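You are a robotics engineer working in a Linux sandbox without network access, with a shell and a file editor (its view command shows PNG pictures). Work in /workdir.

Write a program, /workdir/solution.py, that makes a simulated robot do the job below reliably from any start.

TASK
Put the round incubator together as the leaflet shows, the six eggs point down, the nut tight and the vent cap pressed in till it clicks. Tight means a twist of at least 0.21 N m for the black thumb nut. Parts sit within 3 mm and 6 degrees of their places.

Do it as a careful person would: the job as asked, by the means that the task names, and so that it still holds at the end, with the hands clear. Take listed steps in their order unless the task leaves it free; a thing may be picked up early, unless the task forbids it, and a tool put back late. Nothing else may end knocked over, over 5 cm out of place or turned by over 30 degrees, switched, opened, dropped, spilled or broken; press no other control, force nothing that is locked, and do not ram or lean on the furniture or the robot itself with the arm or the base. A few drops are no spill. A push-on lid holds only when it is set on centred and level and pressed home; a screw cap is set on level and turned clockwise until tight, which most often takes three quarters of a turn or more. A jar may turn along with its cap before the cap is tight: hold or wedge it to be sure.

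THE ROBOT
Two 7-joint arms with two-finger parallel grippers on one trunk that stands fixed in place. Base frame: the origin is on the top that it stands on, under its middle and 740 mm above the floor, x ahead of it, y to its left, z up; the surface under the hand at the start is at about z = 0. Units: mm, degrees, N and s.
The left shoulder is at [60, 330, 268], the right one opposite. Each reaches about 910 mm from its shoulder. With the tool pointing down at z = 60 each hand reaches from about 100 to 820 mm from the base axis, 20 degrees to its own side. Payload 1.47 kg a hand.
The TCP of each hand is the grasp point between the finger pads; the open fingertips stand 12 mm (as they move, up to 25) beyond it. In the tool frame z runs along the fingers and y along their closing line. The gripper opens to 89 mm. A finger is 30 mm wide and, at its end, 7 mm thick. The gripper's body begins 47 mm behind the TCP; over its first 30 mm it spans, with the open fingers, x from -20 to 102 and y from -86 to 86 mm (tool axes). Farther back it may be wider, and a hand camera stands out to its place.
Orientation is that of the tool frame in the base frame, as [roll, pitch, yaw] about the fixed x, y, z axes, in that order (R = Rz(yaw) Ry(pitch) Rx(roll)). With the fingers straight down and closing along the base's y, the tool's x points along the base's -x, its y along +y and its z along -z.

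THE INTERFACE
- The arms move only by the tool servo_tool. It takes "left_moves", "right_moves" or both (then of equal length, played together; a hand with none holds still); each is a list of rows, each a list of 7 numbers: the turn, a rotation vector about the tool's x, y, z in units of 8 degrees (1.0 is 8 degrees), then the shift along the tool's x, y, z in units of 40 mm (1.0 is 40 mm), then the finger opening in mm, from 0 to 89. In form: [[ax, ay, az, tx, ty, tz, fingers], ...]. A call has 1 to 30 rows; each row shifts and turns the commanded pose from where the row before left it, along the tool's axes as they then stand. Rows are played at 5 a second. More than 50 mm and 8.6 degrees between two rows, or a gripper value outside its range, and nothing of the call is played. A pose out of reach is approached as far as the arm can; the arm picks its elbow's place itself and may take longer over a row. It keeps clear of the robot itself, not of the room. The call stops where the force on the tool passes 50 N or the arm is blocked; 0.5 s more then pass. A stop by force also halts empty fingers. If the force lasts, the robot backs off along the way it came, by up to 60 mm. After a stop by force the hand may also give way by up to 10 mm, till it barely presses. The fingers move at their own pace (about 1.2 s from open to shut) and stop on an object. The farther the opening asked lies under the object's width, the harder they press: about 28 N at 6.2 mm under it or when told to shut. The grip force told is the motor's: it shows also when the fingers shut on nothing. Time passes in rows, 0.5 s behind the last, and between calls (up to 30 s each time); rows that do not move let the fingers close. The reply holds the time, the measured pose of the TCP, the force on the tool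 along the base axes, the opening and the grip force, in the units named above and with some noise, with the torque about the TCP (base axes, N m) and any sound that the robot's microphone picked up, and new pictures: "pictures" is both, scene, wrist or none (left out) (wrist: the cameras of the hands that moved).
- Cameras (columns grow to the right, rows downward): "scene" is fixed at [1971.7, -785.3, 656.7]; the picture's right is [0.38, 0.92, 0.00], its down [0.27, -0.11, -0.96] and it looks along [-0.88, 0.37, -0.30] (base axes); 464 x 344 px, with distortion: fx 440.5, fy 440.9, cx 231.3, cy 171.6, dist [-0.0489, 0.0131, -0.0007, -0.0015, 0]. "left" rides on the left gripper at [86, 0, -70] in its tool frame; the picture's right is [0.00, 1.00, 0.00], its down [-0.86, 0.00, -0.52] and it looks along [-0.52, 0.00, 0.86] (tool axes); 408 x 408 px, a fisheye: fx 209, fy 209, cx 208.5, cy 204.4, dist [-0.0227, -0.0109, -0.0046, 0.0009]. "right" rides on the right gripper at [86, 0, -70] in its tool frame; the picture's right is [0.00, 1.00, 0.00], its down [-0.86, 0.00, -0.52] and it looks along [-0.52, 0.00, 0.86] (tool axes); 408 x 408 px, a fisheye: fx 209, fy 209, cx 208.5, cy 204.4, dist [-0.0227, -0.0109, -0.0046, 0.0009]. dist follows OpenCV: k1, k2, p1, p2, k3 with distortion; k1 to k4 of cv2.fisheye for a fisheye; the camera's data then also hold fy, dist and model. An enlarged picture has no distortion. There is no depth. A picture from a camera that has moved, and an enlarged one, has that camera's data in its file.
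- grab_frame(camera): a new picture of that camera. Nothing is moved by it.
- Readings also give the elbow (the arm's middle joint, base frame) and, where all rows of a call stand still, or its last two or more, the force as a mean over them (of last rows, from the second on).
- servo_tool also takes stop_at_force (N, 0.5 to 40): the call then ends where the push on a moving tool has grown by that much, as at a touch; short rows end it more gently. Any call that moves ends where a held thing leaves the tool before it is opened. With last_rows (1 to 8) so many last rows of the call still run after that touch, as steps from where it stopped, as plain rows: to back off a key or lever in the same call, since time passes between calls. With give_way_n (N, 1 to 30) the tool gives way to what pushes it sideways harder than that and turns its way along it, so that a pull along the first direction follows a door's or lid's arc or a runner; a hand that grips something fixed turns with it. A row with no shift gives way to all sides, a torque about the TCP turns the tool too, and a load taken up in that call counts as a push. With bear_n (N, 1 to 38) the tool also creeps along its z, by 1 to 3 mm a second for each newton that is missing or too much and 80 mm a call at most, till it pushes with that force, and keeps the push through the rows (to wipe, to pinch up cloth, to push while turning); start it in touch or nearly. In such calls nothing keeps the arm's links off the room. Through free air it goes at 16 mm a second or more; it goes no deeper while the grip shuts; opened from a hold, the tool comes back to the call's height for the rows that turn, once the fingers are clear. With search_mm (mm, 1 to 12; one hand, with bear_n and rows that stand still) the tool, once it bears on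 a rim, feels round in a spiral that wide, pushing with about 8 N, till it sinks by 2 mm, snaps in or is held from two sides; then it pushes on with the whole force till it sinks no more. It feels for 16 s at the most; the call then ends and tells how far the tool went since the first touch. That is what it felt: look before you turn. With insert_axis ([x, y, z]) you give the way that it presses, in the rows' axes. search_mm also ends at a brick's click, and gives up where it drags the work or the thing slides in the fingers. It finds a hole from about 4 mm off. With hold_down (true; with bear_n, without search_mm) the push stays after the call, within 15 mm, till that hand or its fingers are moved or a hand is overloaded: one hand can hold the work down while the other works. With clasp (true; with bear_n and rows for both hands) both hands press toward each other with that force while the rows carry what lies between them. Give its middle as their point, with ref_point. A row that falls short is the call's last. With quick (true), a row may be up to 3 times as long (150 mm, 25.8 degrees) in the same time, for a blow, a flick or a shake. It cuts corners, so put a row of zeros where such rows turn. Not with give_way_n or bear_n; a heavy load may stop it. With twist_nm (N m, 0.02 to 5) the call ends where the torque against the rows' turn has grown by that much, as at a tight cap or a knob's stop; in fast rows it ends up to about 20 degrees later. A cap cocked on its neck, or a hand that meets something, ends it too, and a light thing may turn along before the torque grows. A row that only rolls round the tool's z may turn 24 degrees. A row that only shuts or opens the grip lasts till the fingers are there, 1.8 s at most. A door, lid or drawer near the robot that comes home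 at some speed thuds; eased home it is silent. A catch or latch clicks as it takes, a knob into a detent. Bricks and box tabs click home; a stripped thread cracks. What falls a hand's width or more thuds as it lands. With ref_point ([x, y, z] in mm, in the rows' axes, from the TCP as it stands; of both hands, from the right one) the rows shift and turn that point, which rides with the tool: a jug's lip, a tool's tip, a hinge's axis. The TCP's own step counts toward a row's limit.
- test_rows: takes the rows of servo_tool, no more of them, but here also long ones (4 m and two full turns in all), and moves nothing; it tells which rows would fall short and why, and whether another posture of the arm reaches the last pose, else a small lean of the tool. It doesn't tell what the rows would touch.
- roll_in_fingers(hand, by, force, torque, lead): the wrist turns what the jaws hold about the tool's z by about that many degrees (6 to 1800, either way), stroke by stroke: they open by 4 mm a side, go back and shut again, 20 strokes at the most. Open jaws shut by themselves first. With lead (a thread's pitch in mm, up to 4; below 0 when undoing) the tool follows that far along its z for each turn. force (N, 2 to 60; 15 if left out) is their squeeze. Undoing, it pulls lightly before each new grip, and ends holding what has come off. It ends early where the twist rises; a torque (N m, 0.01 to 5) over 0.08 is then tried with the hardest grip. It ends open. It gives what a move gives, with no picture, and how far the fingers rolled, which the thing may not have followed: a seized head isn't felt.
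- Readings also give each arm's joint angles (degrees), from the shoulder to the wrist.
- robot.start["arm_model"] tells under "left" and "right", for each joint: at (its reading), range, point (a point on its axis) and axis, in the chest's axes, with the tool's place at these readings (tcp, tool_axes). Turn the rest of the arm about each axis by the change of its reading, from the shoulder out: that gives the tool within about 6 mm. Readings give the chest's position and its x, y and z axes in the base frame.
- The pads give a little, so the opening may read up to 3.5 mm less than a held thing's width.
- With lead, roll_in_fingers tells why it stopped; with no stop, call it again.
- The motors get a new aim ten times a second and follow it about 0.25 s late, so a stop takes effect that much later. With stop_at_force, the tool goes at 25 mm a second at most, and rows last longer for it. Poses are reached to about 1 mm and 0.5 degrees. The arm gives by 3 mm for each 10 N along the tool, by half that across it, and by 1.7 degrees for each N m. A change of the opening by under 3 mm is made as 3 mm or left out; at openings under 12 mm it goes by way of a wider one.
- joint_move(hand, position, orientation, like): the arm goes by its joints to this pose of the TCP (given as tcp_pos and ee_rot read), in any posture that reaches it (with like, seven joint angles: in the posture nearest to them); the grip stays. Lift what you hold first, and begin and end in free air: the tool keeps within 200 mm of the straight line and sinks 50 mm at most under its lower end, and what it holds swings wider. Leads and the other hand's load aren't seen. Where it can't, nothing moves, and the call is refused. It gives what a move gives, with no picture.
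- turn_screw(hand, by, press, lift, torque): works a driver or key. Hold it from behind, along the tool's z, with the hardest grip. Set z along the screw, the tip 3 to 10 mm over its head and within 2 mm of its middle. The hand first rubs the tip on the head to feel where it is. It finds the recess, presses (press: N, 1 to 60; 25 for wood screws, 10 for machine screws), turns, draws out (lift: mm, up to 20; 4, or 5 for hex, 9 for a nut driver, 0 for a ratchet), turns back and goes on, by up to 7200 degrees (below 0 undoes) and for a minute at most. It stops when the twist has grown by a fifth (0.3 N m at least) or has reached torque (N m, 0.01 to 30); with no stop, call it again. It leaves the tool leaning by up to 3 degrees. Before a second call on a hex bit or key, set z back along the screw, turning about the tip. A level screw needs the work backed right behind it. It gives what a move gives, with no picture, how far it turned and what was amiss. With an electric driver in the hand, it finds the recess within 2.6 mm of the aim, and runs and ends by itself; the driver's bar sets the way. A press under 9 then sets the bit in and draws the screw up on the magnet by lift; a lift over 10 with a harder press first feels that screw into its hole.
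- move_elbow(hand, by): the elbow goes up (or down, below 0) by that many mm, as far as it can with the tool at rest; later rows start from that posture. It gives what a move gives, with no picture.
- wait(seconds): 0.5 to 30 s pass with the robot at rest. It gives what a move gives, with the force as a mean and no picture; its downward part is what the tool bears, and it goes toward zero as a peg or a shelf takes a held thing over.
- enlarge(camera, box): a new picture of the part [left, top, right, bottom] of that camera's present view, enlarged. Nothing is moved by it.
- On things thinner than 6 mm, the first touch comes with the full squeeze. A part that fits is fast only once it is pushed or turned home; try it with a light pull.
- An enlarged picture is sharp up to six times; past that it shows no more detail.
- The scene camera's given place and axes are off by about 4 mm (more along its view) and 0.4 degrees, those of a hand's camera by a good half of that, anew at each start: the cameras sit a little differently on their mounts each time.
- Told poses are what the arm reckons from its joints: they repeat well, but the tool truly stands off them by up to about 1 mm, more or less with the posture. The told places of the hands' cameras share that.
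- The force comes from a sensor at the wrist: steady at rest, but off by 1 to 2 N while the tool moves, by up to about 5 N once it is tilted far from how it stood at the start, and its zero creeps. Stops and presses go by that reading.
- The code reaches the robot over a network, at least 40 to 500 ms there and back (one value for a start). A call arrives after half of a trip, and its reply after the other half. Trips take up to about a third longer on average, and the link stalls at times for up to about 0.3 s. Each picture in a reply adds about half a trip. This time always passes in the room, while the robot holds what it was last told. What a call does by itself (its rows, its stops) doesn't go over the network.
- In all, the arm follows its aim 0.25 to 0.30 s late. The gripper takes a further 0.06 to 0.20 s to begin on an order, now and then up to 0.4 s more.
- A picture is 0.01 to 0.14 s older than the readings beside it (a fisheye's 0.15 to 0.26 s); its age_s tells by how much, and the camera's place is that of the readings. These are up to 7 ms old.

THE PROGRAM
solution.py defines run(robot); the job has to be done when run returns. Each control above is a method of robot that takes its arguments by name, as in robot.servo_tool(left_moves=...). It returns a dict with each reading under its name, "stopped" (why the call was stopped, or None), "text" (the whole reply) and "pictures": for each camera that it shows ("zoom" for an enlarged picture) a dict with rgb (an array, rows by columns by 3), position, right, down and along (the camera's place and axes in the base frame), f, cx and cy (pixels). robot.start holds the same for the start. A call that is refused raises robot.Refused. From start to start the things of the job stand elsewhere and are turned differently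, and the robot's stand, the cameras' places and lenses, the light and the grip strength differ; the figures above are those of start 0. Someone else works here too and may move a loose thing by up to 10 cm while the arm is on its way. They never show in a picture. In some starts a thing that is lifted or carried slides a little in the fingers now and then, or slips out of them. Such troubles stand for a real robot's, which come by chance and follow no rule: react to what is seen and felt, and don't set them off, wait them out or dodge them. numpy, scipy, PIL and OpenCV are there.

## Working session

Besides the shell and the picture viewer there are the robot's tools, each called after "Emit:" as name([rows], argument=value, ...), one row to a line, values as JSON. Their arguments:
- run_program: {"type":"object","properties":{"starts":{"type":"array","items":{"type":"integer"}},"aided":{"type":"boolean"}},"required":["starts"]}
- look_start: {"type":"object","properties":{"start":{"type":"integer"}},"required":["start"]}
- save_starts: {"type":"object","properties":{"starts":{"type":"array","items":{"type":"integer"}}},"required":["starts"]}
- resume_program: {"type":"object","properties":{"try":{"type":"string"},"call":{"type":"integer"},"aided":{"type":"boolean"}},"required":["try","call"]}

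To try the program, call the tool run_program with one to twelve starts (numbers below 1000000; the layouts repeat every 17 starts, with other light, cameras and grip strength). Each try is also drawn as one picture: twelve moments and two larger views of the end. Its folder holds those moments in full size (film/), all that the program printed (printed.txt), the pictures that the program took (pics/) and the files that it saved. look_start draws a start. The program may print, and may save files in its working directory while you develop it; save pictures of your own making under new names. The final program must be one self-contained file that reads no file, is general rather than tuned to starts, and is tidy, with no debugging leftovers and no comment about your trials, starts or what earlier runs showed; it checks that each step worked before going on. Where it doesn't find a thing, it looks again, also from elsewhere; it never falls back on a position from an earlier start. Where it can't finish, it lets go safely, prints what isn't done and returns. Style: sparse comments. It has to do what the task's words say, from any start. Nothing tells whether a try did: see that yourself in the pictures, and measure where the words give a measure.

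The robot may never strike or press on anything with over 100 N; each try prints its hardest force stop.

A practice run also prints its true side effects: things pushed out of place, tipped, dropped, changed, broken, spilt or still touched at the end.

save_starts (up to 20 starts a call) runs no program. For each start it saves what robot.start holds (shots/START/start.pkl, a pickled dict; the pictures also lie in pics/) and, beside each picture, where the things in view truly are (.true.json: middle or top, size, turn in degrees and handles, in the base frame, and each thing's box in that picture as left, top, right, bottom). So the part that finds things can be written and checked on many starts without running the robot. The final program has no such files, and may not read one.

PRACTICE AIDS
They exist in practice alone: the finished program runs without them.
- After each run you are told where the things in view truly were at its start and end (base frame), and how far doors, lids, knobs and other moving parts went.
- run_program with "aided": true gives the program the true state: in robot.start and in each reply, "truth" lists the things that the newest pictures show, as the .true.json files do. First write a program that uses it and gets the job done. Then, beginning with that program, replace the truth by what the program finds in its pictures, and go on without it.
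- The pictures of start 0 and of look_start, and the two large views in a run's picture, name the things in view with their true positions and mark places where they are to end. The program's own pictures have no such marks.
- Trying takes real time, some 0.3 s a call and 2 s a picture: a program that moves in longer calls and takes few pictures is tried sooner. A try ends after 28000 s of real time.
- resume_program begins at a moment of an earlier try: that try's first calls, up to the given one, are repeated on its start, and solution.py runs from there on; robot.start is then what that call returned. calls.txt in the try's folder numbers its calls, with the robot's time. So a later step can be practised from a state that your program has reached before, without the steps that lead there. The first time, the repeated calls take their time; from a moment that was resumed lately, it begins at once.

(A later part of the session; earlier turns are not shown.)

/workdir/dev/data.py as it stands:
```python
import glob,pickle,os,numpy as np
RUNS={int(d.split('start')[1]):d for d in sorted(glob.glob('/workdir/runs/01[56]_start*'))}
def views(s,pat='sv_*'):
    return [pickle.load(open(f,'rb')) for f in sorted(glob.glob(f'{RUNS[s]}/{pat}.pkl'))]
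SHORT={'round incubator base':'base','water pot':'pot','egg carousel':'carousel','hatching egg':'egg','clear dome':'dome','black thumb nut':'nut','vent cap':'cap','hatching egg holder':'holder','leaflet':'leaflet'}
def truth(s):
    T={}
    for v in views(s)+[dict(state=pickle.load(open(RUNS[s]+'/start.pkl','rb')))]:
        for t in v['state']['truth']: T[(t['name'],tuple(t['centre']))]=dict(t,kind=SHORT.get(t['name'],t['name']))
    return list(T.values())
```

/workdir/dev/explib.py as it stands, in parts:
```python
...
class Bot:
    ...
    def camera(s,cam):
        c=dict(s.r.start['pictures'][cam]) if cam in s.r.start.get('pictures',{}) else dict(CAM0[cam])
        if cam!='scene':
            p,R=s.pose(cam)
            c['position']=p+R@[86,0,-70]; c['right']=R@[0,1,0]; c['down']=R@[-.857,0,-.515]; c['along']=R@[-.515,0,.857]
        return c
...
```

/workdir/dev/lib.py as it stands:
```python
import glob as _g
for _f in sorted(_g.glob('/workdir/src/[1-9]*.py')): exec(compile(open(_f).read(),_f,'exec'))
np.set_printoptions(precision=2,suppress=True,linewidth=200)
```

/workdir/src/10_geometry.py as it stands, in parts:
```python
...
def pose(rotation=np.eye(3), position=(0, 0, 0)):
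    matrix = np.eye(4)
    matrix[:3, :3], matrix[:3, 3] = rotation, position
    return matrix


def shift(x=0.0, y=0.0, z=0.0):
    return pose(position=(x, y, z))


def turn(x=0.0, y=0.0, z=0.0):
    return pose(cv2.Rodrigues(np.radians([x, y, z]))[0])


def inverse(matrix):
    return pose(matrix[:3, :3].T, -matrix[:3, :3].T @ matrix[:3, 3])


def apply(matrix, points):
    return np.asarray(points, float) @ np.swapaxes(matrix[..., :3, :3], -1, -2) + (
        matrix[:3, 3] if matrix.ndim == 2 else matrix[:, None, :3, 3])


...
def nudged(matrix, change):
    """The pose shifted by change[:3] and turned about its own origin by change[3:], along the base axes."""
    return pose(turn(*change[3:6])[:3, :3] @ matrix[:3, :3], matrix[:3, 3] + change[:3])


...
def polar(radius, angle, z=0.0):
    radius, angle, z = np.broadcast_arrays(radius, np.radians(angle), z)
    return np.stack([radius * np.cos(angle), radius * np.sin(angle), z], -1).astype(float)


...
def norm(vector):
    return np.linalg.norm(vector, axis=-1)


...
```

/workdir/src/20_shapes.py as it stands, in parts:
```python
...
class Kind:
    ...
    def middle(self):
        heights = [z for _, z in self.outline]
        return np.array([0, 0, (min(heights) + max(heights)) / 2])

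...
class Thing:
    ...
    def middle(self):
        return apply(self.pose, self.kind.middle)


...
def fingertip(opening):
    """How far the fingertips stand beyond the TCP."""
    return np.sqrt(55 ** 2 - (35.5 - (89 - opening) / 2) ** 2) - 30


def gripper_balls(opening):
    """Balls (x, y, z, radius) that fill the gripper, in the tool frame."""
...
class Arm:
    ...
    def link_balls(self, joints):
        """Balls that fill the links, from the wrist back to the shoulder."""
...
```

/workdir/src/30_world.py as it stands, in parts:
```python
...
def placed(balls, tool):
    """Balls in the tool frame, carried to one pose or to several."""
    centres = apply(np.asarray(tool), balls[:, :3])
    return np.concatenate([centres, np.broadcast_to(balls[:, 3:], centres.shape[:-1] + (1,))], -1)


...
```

```bash
cd /workdir/src; cat > 40_pictures.py <<'EOF'

# ---------------------------------------------------------------- pictures

WOOD = np.array([0.30, -0.31])      # the table's log(red / green) and log(blue / green) in neutral light
CAMERA_IN_TOOL = np.array([86.0, 0.0, -70.0])


@dataclass
class Eye:
    """What has been learnt about one camera."""
    mount: np.ndarray = field(default_factory=lambda: np.zeros(6))
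    casts: list = field(default_factory=list)


def ramp(value, none, full):
    return np.clip((value - none) / (full - none), 0, 1)


class Lens:
    """Where a camera stands and how it projects."""

    def __init__(self, data, eye, tool):
        self.data, self.eye, self.tool = data, eye, tool
        self.told = pose(np.array([data["right"], data["down"], data["along"]]).T, data["position"])

    def frame(self, mount=None):
        mount = self.eye.mount if mount is None else mount
        return nudged(self.told, (np.reshape(mount, (2, 3)) @ self.tool[:3, :3].T).ravel())

    def project(self, points, mount=None):
        data = self.data
        x, y, z = np.moveaxis(apply(inverse(self.frame(mount)), points), -1, 0)
        off_axis = np.maximum(np.hypot(x, y), 1e-6)
        angle = np.arctan2(off_axis, z)
        if data.get("model") == "fisheye":
            angle = np.minimum(angle, 1.4)
            radius = angle * np.polyval([*data["dist"][::-1], 1], angle ** 2)
        else:
            radius = np.tan(np.minimum(angle, 1.2))
            if data.get("dist") is not None:
                radius = radius * np.polyval([*data["dist"][1::-1], 1], np.minimum(radius, 1) ** 2)
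        scale = radius / off_axis
        return np.stack([data["cx"] + data["f"] * x * scale, data["cy"] + data.get("fy", data["f"]) * y * scale], -1)

    def scale(self, points):
        """Pixels to the millimetre."""
        return self.data["f"] / norm(points - self.told[:3, 3])


class Picture(Lens):
    def __init__(self, data, eye, tool):
        super().__init__(data, eye, tool)
        rgb = data["rgb"].astype(np.float32)
        self.wide = data.get("dist") is not None
        self.image = cv2.GaussianBlur(rgb, (0, 0), 0.8)
        red, green, blue = cv2.split(np.log(cv2.GaussianBlur(rgb, (0, 0), 1.0 if self.wide else 1.8) + 4))
        self.chroma, self.light = np.dstack([red - green, blue - green]), green
        self.clear = np.ones(green.shape, np.uint8)
        if data.get("model") == "fisheye":
            rows, columns = np.indices(green.shape)
            self.clear[np.hypot(columns - data["cx"], rows - data["cy"]) > 218] = 0
        self.shares = {}

    def hide(self, points, margin=0):
        """Marks the picture of a convex body as not to be used."""
        hull = cv2.convexHull(np.round(self.project(points)).astype(np.int32))
        cv2.fillConvexPoly(self.clear, hull, 0)
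        cv2.polylines(self.clear, [hull], True, 0, 1 + 2 * int(margin * self.scale(points).mean()))

    def hide_balls(self, balls):
        depth = apply(inverse(self.told), balls[:, :3])[:, 2]
        for ball in balls[depth > 0.5 * balls[:, 3]]:
            if norm(ball[:3] - self.told[:3, 3]) > ball[3] + 5:
                self.hide(ball[:3] + ball[3] * SPHERE)

    def hide_gripper(self, tool, opening):
        tip, half = fingertip(opening), opening / 2
        for side in (-1, 1):
            for x, y, z in ((15, 7.5, (0, 22, 45)), (8, 13.5, (11, 25, 45))):
                self.hide(apply(tool, list(product((-x, x), (side * half, side * (half + y)), tip - np.array(z)))), 1.2)
        self.hide_balls(placed(gripper_balls(opening), tool)[gripper_balls(opening)[:, 3] > 6])
        self.hide(apply(tool, list(product((0, 22), np.linspace(-42, 42, 7), (-47, -58, -70)))), 1)

    def sample(self, image, pixels):
        pixels = pixels.astype(np.float32).reshape((-1,) + pixels.shape[-2:])
        return cv2.remap(image, pixels, None, cv2.INTER_LINEAR, borderMode=cv2.BORDER_CONSTANT)

    def learn_cast(self):
        """Notes how the table's colour comes out in this camera."""
        pixels = self.project(plane((100, -300), (800, 300), 10, 0))
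        chroma = self.sample(self.chroma, pixels)[self.sample(self.clear, pixels) > 0]
        wood = chroma[norm(chroma - WOOD) < 0.2]
        if len(wood) > 400:
            self.eye.casts.append(np.median(wood, 0) - WOOD)

    def share(self, colour):
        """How well each pixel fits a colour, from 0 to 1."""
        if colour not in self.shares:
            u, v = np.moveaxis(self.chroma - (np.median(self.eye.casts, 0) if self.eye.casts else 0), -1, 0)
            wood = ramp(u, 0.11, 0.17) * ramp(v, -0.08, -0.15) * ramp(v, -0.6, -0.5) * ramp(u + v, 0.24, 0.16)
            lit = self.light[(wood > 0.5) & (self.clear > 0)]
            light = self.light - (np.median(lit) if len(lit) > 500 else 4.5)
            neutral = ramp(np.abs(u), 0.18, 0.1) * ramp(np.abs(v + 0.04), 0.26, 0.18)
            self.shares = {name: share.astype(np.float32) for name, share in {
                "wood": wood,
                "grass": ramp(u, -0.04, -0.1) * ramp(v, -0.25, -0.35) * ramp(v - u, 0, -0.1),
                "blue": ramp(v - 0.3 * u, 0.1, 0.22) * ramp(u, 0, -0.1) * ramp(v, 0.04, 0.12),
                "teal": ramp(u, -0.16, -0.32) * ramp(v, 0.12, 0.04) * ramp(v - u, 0, 0.12),
                "orange": ramp(v, -0.46, -0.62) * ramp(u, 0.2, 0.3),
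                "red": ramp(u + v, 0.16, 0.32) * ramp(u, 0.2, 0.3),
                "egg": ramp(u, -0.04, -0.11) * ramp(u, -0.36, -0.28) * ramp(np.abs(v + 0.02), 0.2, 0.13)
                * ramp(light, -0.35, -0.1),
                "black": ramp(u - v, 0.4, 0.2) * ramp(np.abs(u), 0.25, 0.15) * ramp(v, 0.25, 0.15)
                * ramp(light, 0.25, 0),
                "pale": neutral * ramp(light, -0.5, -0.2),
            }.items()}
        return self.shares[colour]


SPHERE = np.vstack([polar(np.cos(e), np.arange(0, 360, 45), np.sin(e)) for e in np.linspace(-1.2, 1.2, 5)])


def plane(low, high, step, z):
    x, y = np.meshgrid(np.arange(low[0], high[0], step), np.arange(low[1], high[1], step), indexing="ij")
    return np.dstack([x, y, np.full(x.shape, z)]).astype(float)


def disc(radius):
    size = np.arange(-np.ceil(radius), np.ceil(radius) + 1)
    return ramp(np.hypot(*np.meshgrid(size, size)), radius + 0.5, radius - 0.5).astype(np.float32)


def band(inner, outer):
    kernel = disc(outer)
    if inner > 0:
        kernel -= np.pad(disc(inner), (len(kernel) - len(disc(inner))) // 2)
    return kernel / kernel.sum()

EOF
cat > 50_finding.py <<'EOF'

# ---------------------------------------------------------------- finding things

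TABLE = ((-60, -760), (1040, 760))


def spots(name, pictures, area=TABLE, level=0.0, count=12):
    """The likeliest places of a kind of thing that stands at a level, as (score, position), best first."""
    kind = KINDS[name]
    radius = kind.radius
    step = 2.0 if area[1][0] - area[0][0] < 400 and radius < 50 else 4.0
    height = {"carousel": 14, "dome": 90}.get(name, kind.middle[2])
    grid = plane(area[0], area[1], step, level + height)
    core = band((17 if name == "dome" else 0) / step, (1 if radius > 23 else 0.8) * radius / step)
    halo = band((radius + 6) / step, (radius + 16) / step)
    hits, bare = [], []
    for picture in pictures:
        pixels = picture.project(grid)
        clear = picture.sample(picture.clear, pixels).astype(np.float32)
        colour = picture.sample(picture.share(kind.colour), pixels) * clear
        wood = picture.sample(picture.share("wood"), pixels) * clear
        seen, around = (cv2.filter2D(clear, -1, kernel) for kernel in (core, halo))
        inside = cv2.filter2D(colour, -1, core) / np.maximum(seen, 0.7)
        hits.append(inside - cv2.filter2D(colour, -1, halo) / np.maximum(around, 0.3))
        bare.append(cv2.filter2D(wood, -1, core))
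    best = min(3, len(pictures))
    score = np.sort(hits, 0)[-best:].mean(0) - np.sort(bare, 0)[-best:].mean(0)
    found = []
    for _ in range(count):
        cell = np.unravel_index(np.argmax(score), score.shape)
        found.append((float(score[cell]), np.r_[grid[cell][:2], level]))
        score[norm(grid - grid[cell]) < 1.6 * radius] = -9
    return found


def stand_points(spacing):
    """Points on the stand's board and foot, and the same along their edges with the edges' directions."""
    across = np.linspace(-STAND_HALF_WIDTH, STAND_HALF_WIDTH, round(420 / spacing) + 1)
    faces, edges = [], []
    for end in STAND[1:]:
        side = np.linspace(STAND[0], end, round(norm(end - STAND[0]) / spacing) + 1)
        along = np.r_[0, end - STAND[0]] / norm(end - STAND[0])
        faces.append(np.array([(x, *yz) for x in across for yz in side]))
        edges += [(x, *yz, *along) for x in across[[0, -1]] for yz in side[1:-1]]
        edges += [(x, *yz, 1, 0, 0) for x in across[1:-1] for yz in side[[0, -1]]]
    return faces, np.array(edges)


def find_stand(pictures):
    """The pose of the leaflet's stand: it is pale from everywhere, and no table shows through it."""
    step, reach = 15, 20
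    grids = np.array([plane((-300, -1000), (1400, 1000), step, z) for z in np.arange(0, 330, step)])
    through, pale, depths = np.zeros(grids.shape[:3]), np.zeros(grids.shape[:3]), []
    for picture in pictures:
        open_view = (picture.share("wood") + picture.share("grass") > 0.5) & (picture.clear > 0)
        open_view = cv2.morphologyEx(open_view.astype(np.uint8), cv2.MORPH_OPEN, np.ones((5, 5)))
        depths.append(cv2.distanceTransform(open_view, cv2.DIST_L2, 3))
        pixels = picture.project(grids)
        through += (picture.sample(depths[-1], pixels).reshape(pale.shape) > 9 * picture.scale(grids))
        pale += picture.sample(picture.share("pale") * picture.clear, pixels).reshape(pale.shape)
    solid = (np.minimum(pale, 4) / 4 - np.minimum(through, 2)).astype(np.float32)

    points = np.vstack(stand_points(60)[0])
    guesses = []
    for roll, heading in product((0, 60, 85, 120, -99), range(0, 360, 10)):
        turned = turn(z=heading) @ turn(x=roll)
        turned[2, 3] = -apply(turned, points)[:, 2].min()
        cells = np.round(apply(turned, points) / step).astype(int)
        rows, columns = solid.shape[1] - 2 * reach, solid.shape[2] - 2 * reach
        score = sum(solid[z, reach + x:reach + x + rows, reach + y:reach + y + columns]
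                    for x, y, z in np.clip(cells, (-reach, -reach, 0), (reach, reach, len(solid) - 1)))
        x, y = np.unravel_index(np.argmax(score), score.shape)
        guesses.append((score[x, y] / len(points), shift(*grids[0, x + reach, y + reach]) @ turned))
    guesses.sort(key=lambda guess: -guess[0])
    return guesses, depths

EOF
cd ../dev; cat > pics.py <<'EOF'
from lib import *
from data import *
def tool_of(st,h): return pose(Rotation.from_euler('xyz',st[h+'_ee_rot'],degrees=True).as_matrix(),st[h+'_tcp_pos'])
def mkpic(v,eyes,arms):
    st=v['state']; h=v['hand']
    p=Picture(v,eyes[h],np.eye(4) if h=='scene' else tool_of(st,h)); p.name=v['name']
    for g in HANDS:
        p.hide_gripper(tool_of(st,g),st[g+'_gripper_width'])
        p.hide_balls(arms[g].link_balls(np.array(st[g+'_joint angles']))[0 if g!=h else 5:])
        for x,y,_,r,b,t,_ in arms[g].column: p.hide(np.vstack([polar(r,np.arange(0,360,30),z)+(x,y,0) for z in(b,t)]))
    for x,y,_,r,b,t,_ in MAST: p.hide(np.vstack([polar(r,np.arange(0,360,30),z)+(x,y,0) for z in(b,t)]))
    return p
def load(s,pat='sv_*'):
    st=pickle.load(open(RUNS[s]+'/start.pkl','rb')); arms={h:Arm(st['arm_model'][h],st) for h in HANDS}
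    eyes={h:Eye() for h in('left','right','scene')}
    P=[mkpic(v,eyes,arms) for v in views(s,'sv_*')]
    for p in P: p.learn_cast()
    return (P if pat=='sv_*' else [mkpic(v,eyes,arms) for v in views(s,pat)]),eyes
COL=dict(wood=(30,70,120),grass=(60,200,120),pale=(220,220,220),black=(255,0,255),blue=(255,80,0),teal=(120,140,0),orange=(0,150,255),red=(0,0,255),egg=(255,255,0))
def labels(p):
    im=np.full(p.image.shape,90,np.uint8)
    for k,c in COL.items(): im[p.share(k)>.5]=c
    im[p.clear==0]=p.image[p.clear==0][:,::-1]*.6
    return im
def grid(ims,cols,size,out):
    ims=[cv2.resize(i,(size,size),interpolation=cv2.INTER_AREA) for i in ims]
    while len(ims)%cols: ims.append(ims[0]*0)
    cv2.imwrite(out,np.vstack([np.hstack(ims[i:i+cols]) for i in range(0,len(ims),cols)]))
EOF
cat > t1.py <<'EOF'
from pics import *
ims=[]
for s,names in((0,('sv_right4','sv_left3','sv_scene')),(6,('sv_left2','sv_right2','sv_left1')),(7,('sv_left4','sv_right0','sv_scene')),(11,('sv_right2','sv_left5','sv_right1')),(16,('sv_right6','sv_left3','sv_right7'))):
    P,e=load(s); ims+=[labels(p) for p in P if p.name in names]
grid(ims,5,380,'/tmp/a.png')
EOF
time python3 t1.py
```

```text
real	0m2.194s
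user	0m2.094s
sys	0m0.170s
```

View /tmp/a.png

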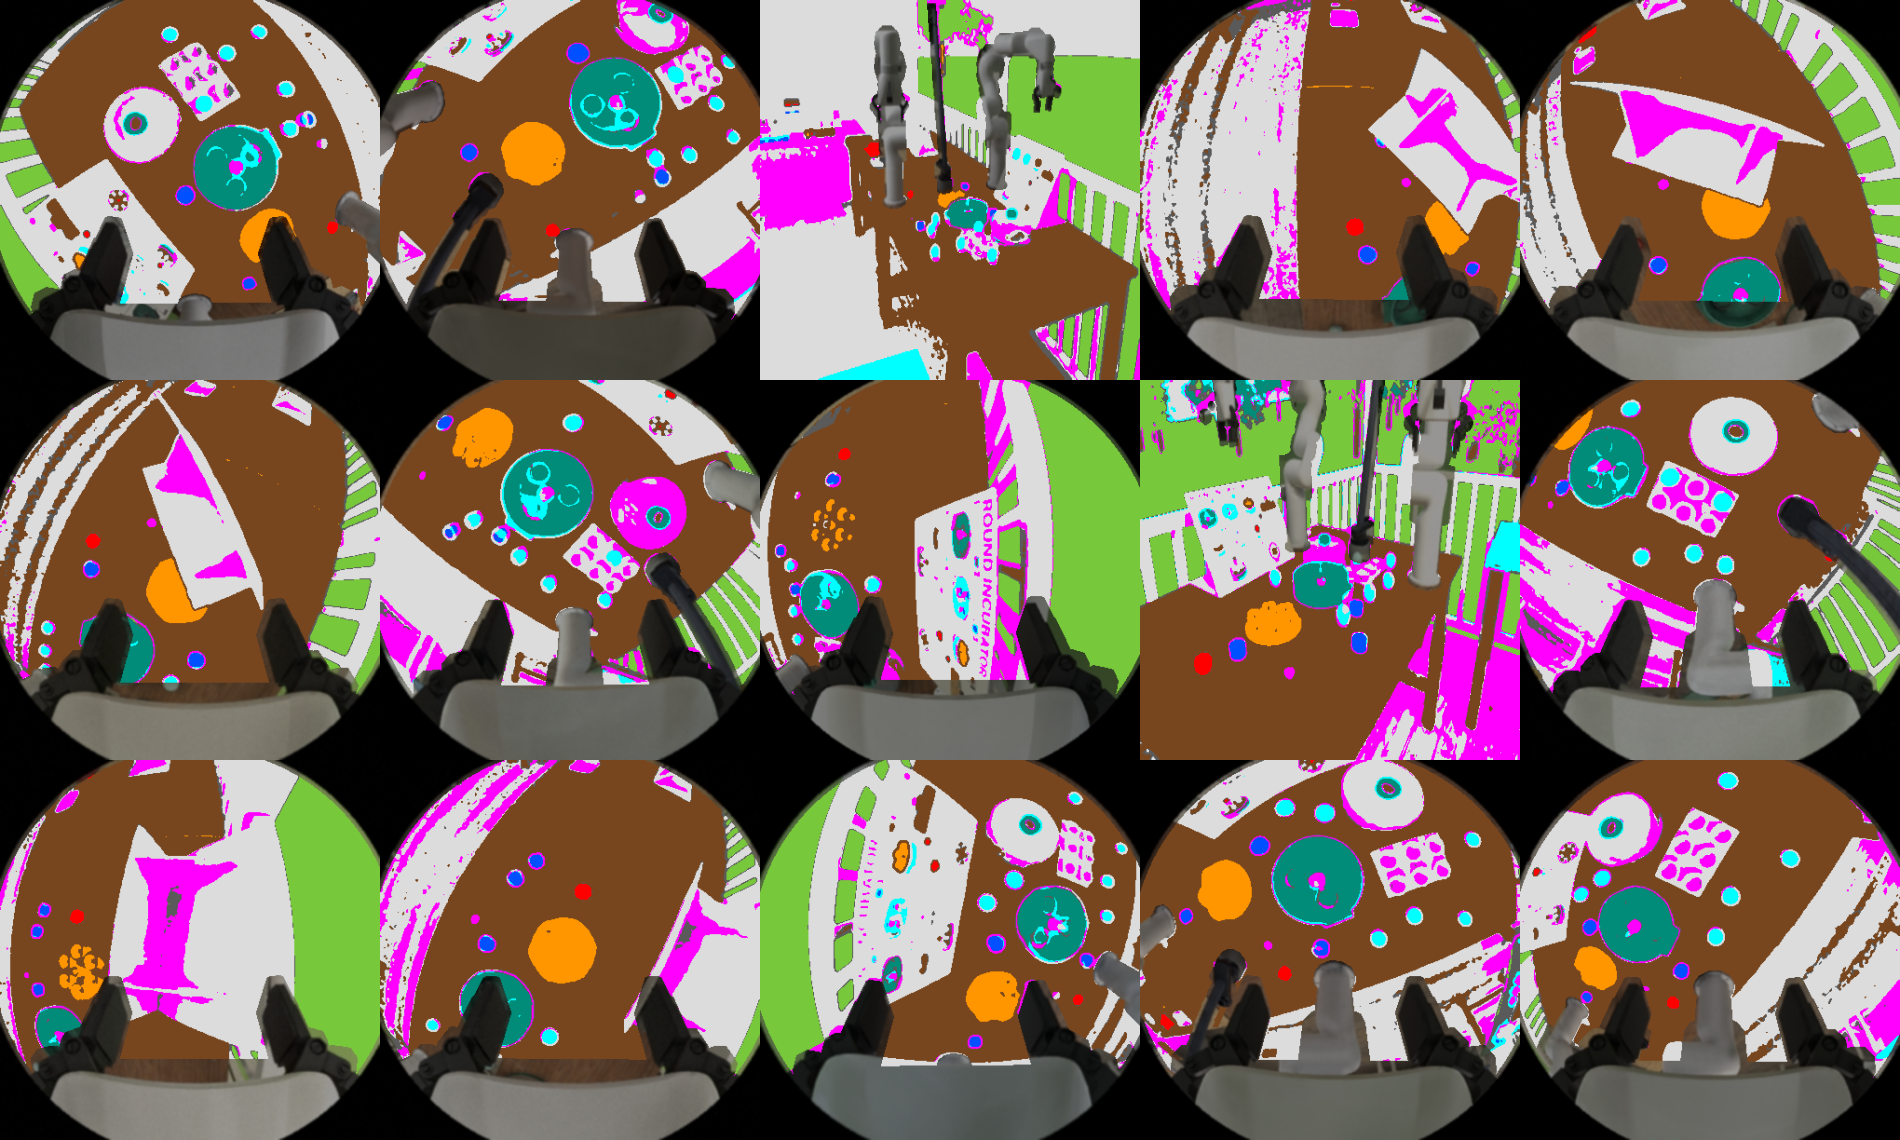

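```bash
cd /workdir; ls; ls src dev runs | head -100; wc -l src/*.py; cat src/10_geometry.py src/20_shapes.py
```

```text
dev
pics
runs
shots
solution.py
src
start0
dev:
build.sh
c1.py
data.py
e1.py
e10.py
e2.py
e3.py
e4.py
e5.py
e6.py
e7.py
e8.py
e9.py
explib.py
lib.py
m1.py
m2.py
m3.py
m4.py
m5.py
meas.py
mont.py
pics.py
t1.py

runs:
002_start1
003_start12
004_start12
005_start12
006_start4
007_start4
008_start4
009_start4
010_start4
011_start4
012_start4
013_start1
013_start11
013_start6
015_start0
015_start1
015_start10
015_start11
015_start12
015_start2
015_start3
015_start5
015_start6
015_start7
015_start8
015_start9
016_start13
016_start14
016_start15
016_start16
016_start4

src:
10_geometry.py
20_shapes.py
30_world.py
40_pictures.py
50_finding.py
   87 src/10_geometry.py
  179 src/20_shapes.py
   77 src/30_world.py
  138 src/40_pictures.py
   76 src/50_finding.py
  557 total
"""Puts the round incubator together: pots, carousel, thumb nut, eggs, dome and vent cap.

Poses are 4 x 4 matrices in the base frame; lengths are in mm and angles in degrees.
"""
from dataclasses import dataclass, field
from itertools import product

import cv2
import numpy as np
from scipy.spatial.transform import Rotation

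HANDS = ("left", "right")


class Trouble(Exception):
    """A step did not work out."""


# ---------------------------------------------------------------- geometry

def pose(rotation=np.eye(3), position=(0, 0, 0)):
    matrix = np.eye(4)
    matrix[:3, :3], matrix[:3, 3] = rotation, position
    return matrix


def shift(x=0.0, y=0.0, z=0.0):
    return pose(position=(x, y, z))


def turn(x=0.0, y=0.0, z=0.0):
    return pose(cv2.Rodrigues(np.radians([x, y, z]))[0])


def inverse(matrix):
    return pose(matrix[:3, :3].T, -matrix[:3, :3].T @ matrix[:3, 3])


def apply(matrix, points):
    return np.asarray(points, float) @ np.swapaxes(matrix[..., :3, :3], -1, -2) + (
        matrix[:3, 3] if matrix.ndim == 2 else matrix[:, None, :3, 3])


def rotation_vector(matrix):
    return Rotation.from_matrix(matrix[:3, :3]).as_rotvec(degrees=True)


def nudged(matrix, change):
    """The pose shifted by change[:3] and turned about its own origin by change[3:], along the base axes."""
    return pose(turn(*change[3:6])[:3, :3] @ matrix[:3, :3], matrix[:3, 3] + change[:3])


def between(start, end, share):
    change = np.r_[end[:3, 3] - start[:3, 3], rotation_vector(end @ inverse(start))]
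    return nudged(start, share * change)


def pointing_down(heading, lean=0.0):
    """Tool orientation with the camera's side towards heading, leaning so that this side rises."""
    return turn(z=heading) @ turn(x=180) @ turn(y=lean)


def polar(radius, angle, z=0.0):
    radius, angle, z = np.broadcast_arrays(radius, np.radians(angle), z)
    return np.stack([radius * np.cos(angle), radius * np.sin(angle), z], -1).astype(float)


def bearing(vector):
    return np.degrees(np.arctan2(vector[1], vector[0]))


def wrapped(angle, period=360):
    return (angle + period / 2) % period - period / 2


def tilt_of(matrix):
    return np.degrees(np.arccos(np.clip(matrix[2, 2], -1, 1)))


def norm(vector):
    return np.linalg.norm(vector, axis=-1)


def gap(a, b):
    """Horizontal distance between two poses."""
    return norm(a[:2, 3] - b[:2, 3])


# ---------------------------------------------------------------- the parts

@dataclass
class Kind:
    colour: str
    outline: list                   # (radius, height) of the coloured body of revolution
    rims: list                      # (radius, height, x, y) of sharp circles that are seen from above
    solids: list                    # (x, y, inner radius, outer radius, bottom, top, rounding)
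    width: float = 0                # where it is gripped
    opening: float = 0
    squeeze: float = 5
    tips: tuple = (0, 0)            # height of the fingertips on it in an upright and in a leaning grasp
    turns: int = 0                  # how many of its turns look alike; 0 for all

    @property
    def middle(self):
        heights = [z for _, z in self.outline]
        return np.array([0, 0, (min(heights) + max(heights)) / 2])

    @property
    def radius(self):
        return max(r for r, _ in self.outline)


RINGS = [polar(52, a)[:2] for a in (0, 120, 240)]
CUPS = [polar(58, a)[:2] for a in range(0, 360, 60)]
EGG = [(20.85 * np.sin(t) * (1 + 0.115 * np.cos(t)), max(0, 26.7 + 28.1 * np.cos(t)))
       for t in np.linspace(0.05, 2.83, 19)]

KINDS = {
    "base": Kind("teal", [(99.4, 0), (99.4, 56)], [(19, 41.7, 0, 0)] + [(26, 21.5, *c) for c in RINGS],
                 [(0, 0, 0, 100, 0, 14, 0), (0, 0, 89, 100, 0, 48, 0), (0, 0, 95, 100, 0, 56, 0),
                  (0, 0, 0, 19, 0, 42, 0), (0, 0, 0, 7, 0, 70, 0), (0, 0, 0, 3, 0, 92, 0)]
                 + [(*c, 22, 26, 0, 21.5, 0) for c in RINGS] + [(102, y, 0, 16, 0, 46, 0) for y in (-24, 0, 24)],
                 turns=1),
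    "pot": Kind("blue", [(21, 0), (21, 25)], [(21, 25, 0, 0), (18, 25, 0, 0)], [(0, 0, 0, 21, 0, 25, 0)],
                width=42, opening=60, tips=(11, 4)),
    "carousel": Kind("orange", [(84.5, 0), (84.5, 4)], [(15, 34, 0, 0)] + [(25.7, 26, *c) for c in CUPS],
                     [(0, 0, 0, 85, 0, 4, 0), (0, 0, 0, 15, 0, 34, 0)]
                     + [(*c, 20, 25.7, 20, 26, 0) for c in CUPS] + [(*c, 0, 20, 0, 20, 0) for c in CUPS],
                     width=30, opening=40, squeeze=7, tips=(18, 15), turns=6),
    "nut": Kind("black", [(10.4, 0), (15.2, 7), (15.2, 16.5), (13.5, 18)], [(3.3, 18, 0, 0)],
                [(0, 0, 0, 15.6, 0, 18, 0)], width=30.4, opening=48, squeeze=6, tips=(5, 3)),
    "egg": Kind("egg", EGG, [], [(0, 0, 0, 21, 9, 55, 21), (0, 0, 0, 14, 0, 28, 14)],
                width=41.5, opening=60, squeeze=2.5, tips=(24, 17.2)),
    "dome": Kind("teal", [(24, 75), (24, 95)], [(24, 95, 0, 0), (17, 95, 0, 0)],
                 [(0, 0, 0, 94.5, 0, 48, 0), (0, 0, 0, 94.5, 5, 75, 35), (0, 0, 15.4, 24, 72, 95, 0)],
                 width=48, opening=66, squeeze=8, tips=(77.5, 77)),
    "cap": Kind("red", [(15, 0), (20, 10), (20, 24), (18, 26)], [(18, 26, 0, 0)],
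                [(0, 0, 0, 15, 0, 10, 0), (0, 0, 0, 20, 10, 26, 0)], width=40, opening=58, tips=(12.5, 6)),
    "holder": Kind("pale", [], [], [(x, y, 19, 27, 0, 26, 0) for x in (-66, 0, 66) for y in (-33, 33)]),
}
COUNTS = {"base": 1, "carousel": 1, "dome": 1, "pot": 3, "cap": 1, "nut": 1, "egg": 6}

# The leaflet's stand, seen from the side as (y, z): the front edge, the board's top and the foot's rear edge.
STAND = np.array([(-96.5, 1.5), (53, 265), (96.5, 1.5)])
STAND_HALF_WIDTH = 210


@dataclass(eq=False)
class Thing:
    name: str
    pose: np.ndarray
    seated: bool = False
    refused: list = field(default_factory=list)     # grasps that did not work where it lies now

    @property
    def kind(self):
        return KINDS[self.name]

    @property
    def middle(self):
        return apply(self.pose, self.kind.middle)


# ---------------------------------------------------------------- the robot

def fingertip(opening):
    """How far the fingertips stand beyond the TCP."""
    return np.sqrt(55 ** 2 - (35.5 - (89 - opening) / 2) ** 2) - 30


def gripper_balls(opening):
    """Balls (x, y, z, radius) that fill the gripper, in the tool frame."""
    tip, half = fingertip(opening), opening / 2
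    side = [(x, half + 3.5, tip - z, 3.5) for x in (-12, -4, 4, 12) for z in (3.5, 11, 20, 33)]
    side += [(x, half + 8, tip - z, 5) for x in (-4, 4) for z in (16, 27)]
    side += [(0, half + 13, tip - 44, 14), (0, half + 26, tip - 61, 15), (0, half / 2 + 32, tip / 2 - 76, 16),
             (0, 24, -66, 21), (0, 20, -92, 28), (0, 12, -120, 35)]
    middle = [(0, 0, -66, 21), (-24, 0, -105, 24), (0, 0, -150, 44), (84, 0, -71, 22), (58, 0, -100, 12)]
    return np.array(side + [(x, -y, z, r) for x, y, z, r in side] + middle, float)


def carried_balls(thing, grasp):
    """Balls that fill a thing, in the frame of the tool that holds it at grasp."""
    balls = []
    for x, y, _, outer, bottom, top, rounding in thing.kind.solids:
        radius = max(rounding, min(outer, top - bottom, 12) / 2)
        ring = polar(outer - radius, np.arange(0, 360, max(12, 500 / outer) if outer > radius else 360))
        balls += [(*(p + (x, y, bottom + radius)), radius) for p in ring]
    balls = np.array(balls)
    return np.c_[apply(inverse(grasp), balls[:, :3]), balls[:, 3]]


MAST = np.array([(0, 0, 0, 48, 0, 46, 0)] + [(x, 0, 0, 32, 40, 112, 0) for x in (15, -30, -75)]
                + [(-15 - 0.27 * (z - 100), 0, 0, 24, z - 24, z + 24, 24) for z in range(125, 800, 35)], float)


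class Arm:
    """Kinematics of one arm."""

    def __init__(self, model, start):
        chest = pose(np.array(start["chest axes"]).T, start["chest position"])
        self.rest = np.array(model["at"], float)
        self.limits = np.array(model["range"], float)
        self.points = apply(chest, model["point"])
        self.axes = np.array(model["axis"]) @ chest[:3, :3].T
        self.axes /= norm(self.axes)[:, None]
        self.tool = chest @ pose(Rotation.from_matrix(np.array(model["tool_axes"]).T).as_matrix(), model["tcp"])
        self.shoulder = self.points[0]
        self.column = np.array([(*self.shoulder[:2], 0, 64, 0, 14, 0), (*self.shoulder[:2], 0, 50, 0, 200, 0),
                                (*self.shoulder[:2], 0, 75, 190, 340, 50)])

    def forward(self, joints):
        """The joints' points and axes, and the tool's pose."""
        rotation, offset = np.eye(3), np.zeros(3)
        points, axes = np.empty((7, 3)), np.empty((7, 3))
        for i, angle in enumerate(np.radians(joints - self.rest)):
            points[i], axes[i] = rotation @ self.points[i] + offset, rotation @ self.axes[i]
            rotation = rotation @ cv2.Rodrigues(self.axes[i] * angle)[0]
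            offset = points[i] - rotation @ self.points[i]
        return points, axes, pose(rotation, offset) @ self.tool

    def solve(self, target, joints, free=1.0, steps=12):
        """The nearest joint angles that reach the pose, or None."""
        for _ in range(steps):
            points, axes, tool = self.forward(joints)
            twist = cv2.Rodrigues(target[:3, :3] @ tool[:3, :3].T)[0].ravel()
            error = np.r_[target[:3, 3] - tool[:3, 3], 300 * twist]
            if norm(error) < 0.5:
                inside = (joints > self.limits[:, 0] + 8) & (joints < self.limits[:, 1] - 8)
                return joints if inside.all() and joints[3] > 12 else None
            jacobian = np.vstack([np.cross(axes, tool[:3, 3] - points).T, 300 * axes.T]) * free
            change = np.degrees(jacobian.T @ np.linalg.solve(jacobian @ jacobian.T + 25 * np.eye(6), error))
            joints = joints + change * min(1, 20 / np.abs(change).max())
        return None

    def posture(self, target, swivel=0.0):
        """Joint angles for the pose with the elbow up, swung aside by swivel."""
        wrist = apply(target, (0, 0, -247)) - self.shoulder
        if norm(wrist) > 730:
            return None
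        heading, sense = bearing(wrist), np.sign(self.axes[0, 2])
        roll = wrapped(heading + 90 - bearing(-target[:3, 1]))
        guess = np.array([heading * sense - swivel, 20, swivel, 90, 0, 65, roll * sense])
        return self.solve(target, guess, np.array([1, 1, 0, 1, 1, 1, 1]), 30)

    def follow(self, joints, path):
        """The joint angles along a finely spaced path, or None."""
        passed = []
        for target in path:
            joints = self.solve(target, joints)
            if joints is None:
                return None
            passed.append(joints)
        return passed

    def link_balls(self, joints):
        """Balls that fill the links, from the wrist back to the shoulder."""
        points, axes, _ = self.forward(joints)
        shoulder, elbow, wrist, flange = points[[0, 3, 4, 6]]
        up = axes[4] * np.sign(axes[4] @ (elbow - wrist))
        back = axes[6] * np.sign(axes[6] @ (wrist - flange))
        balls = [(*(flange + back * d), 46) for d in (35, 85)] + [(*wrist, 60)]
        balls += [(*(wrist + up * d), 50) for d in (60, 120, 180, 240)] + [(*elbow, 90)]
        balls += [(*(points[2] + (shoulder - points[2]) * s), 65) for s in (0.1, 0.35, 0.6, 0.85)]
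        return np.array(balls)
```

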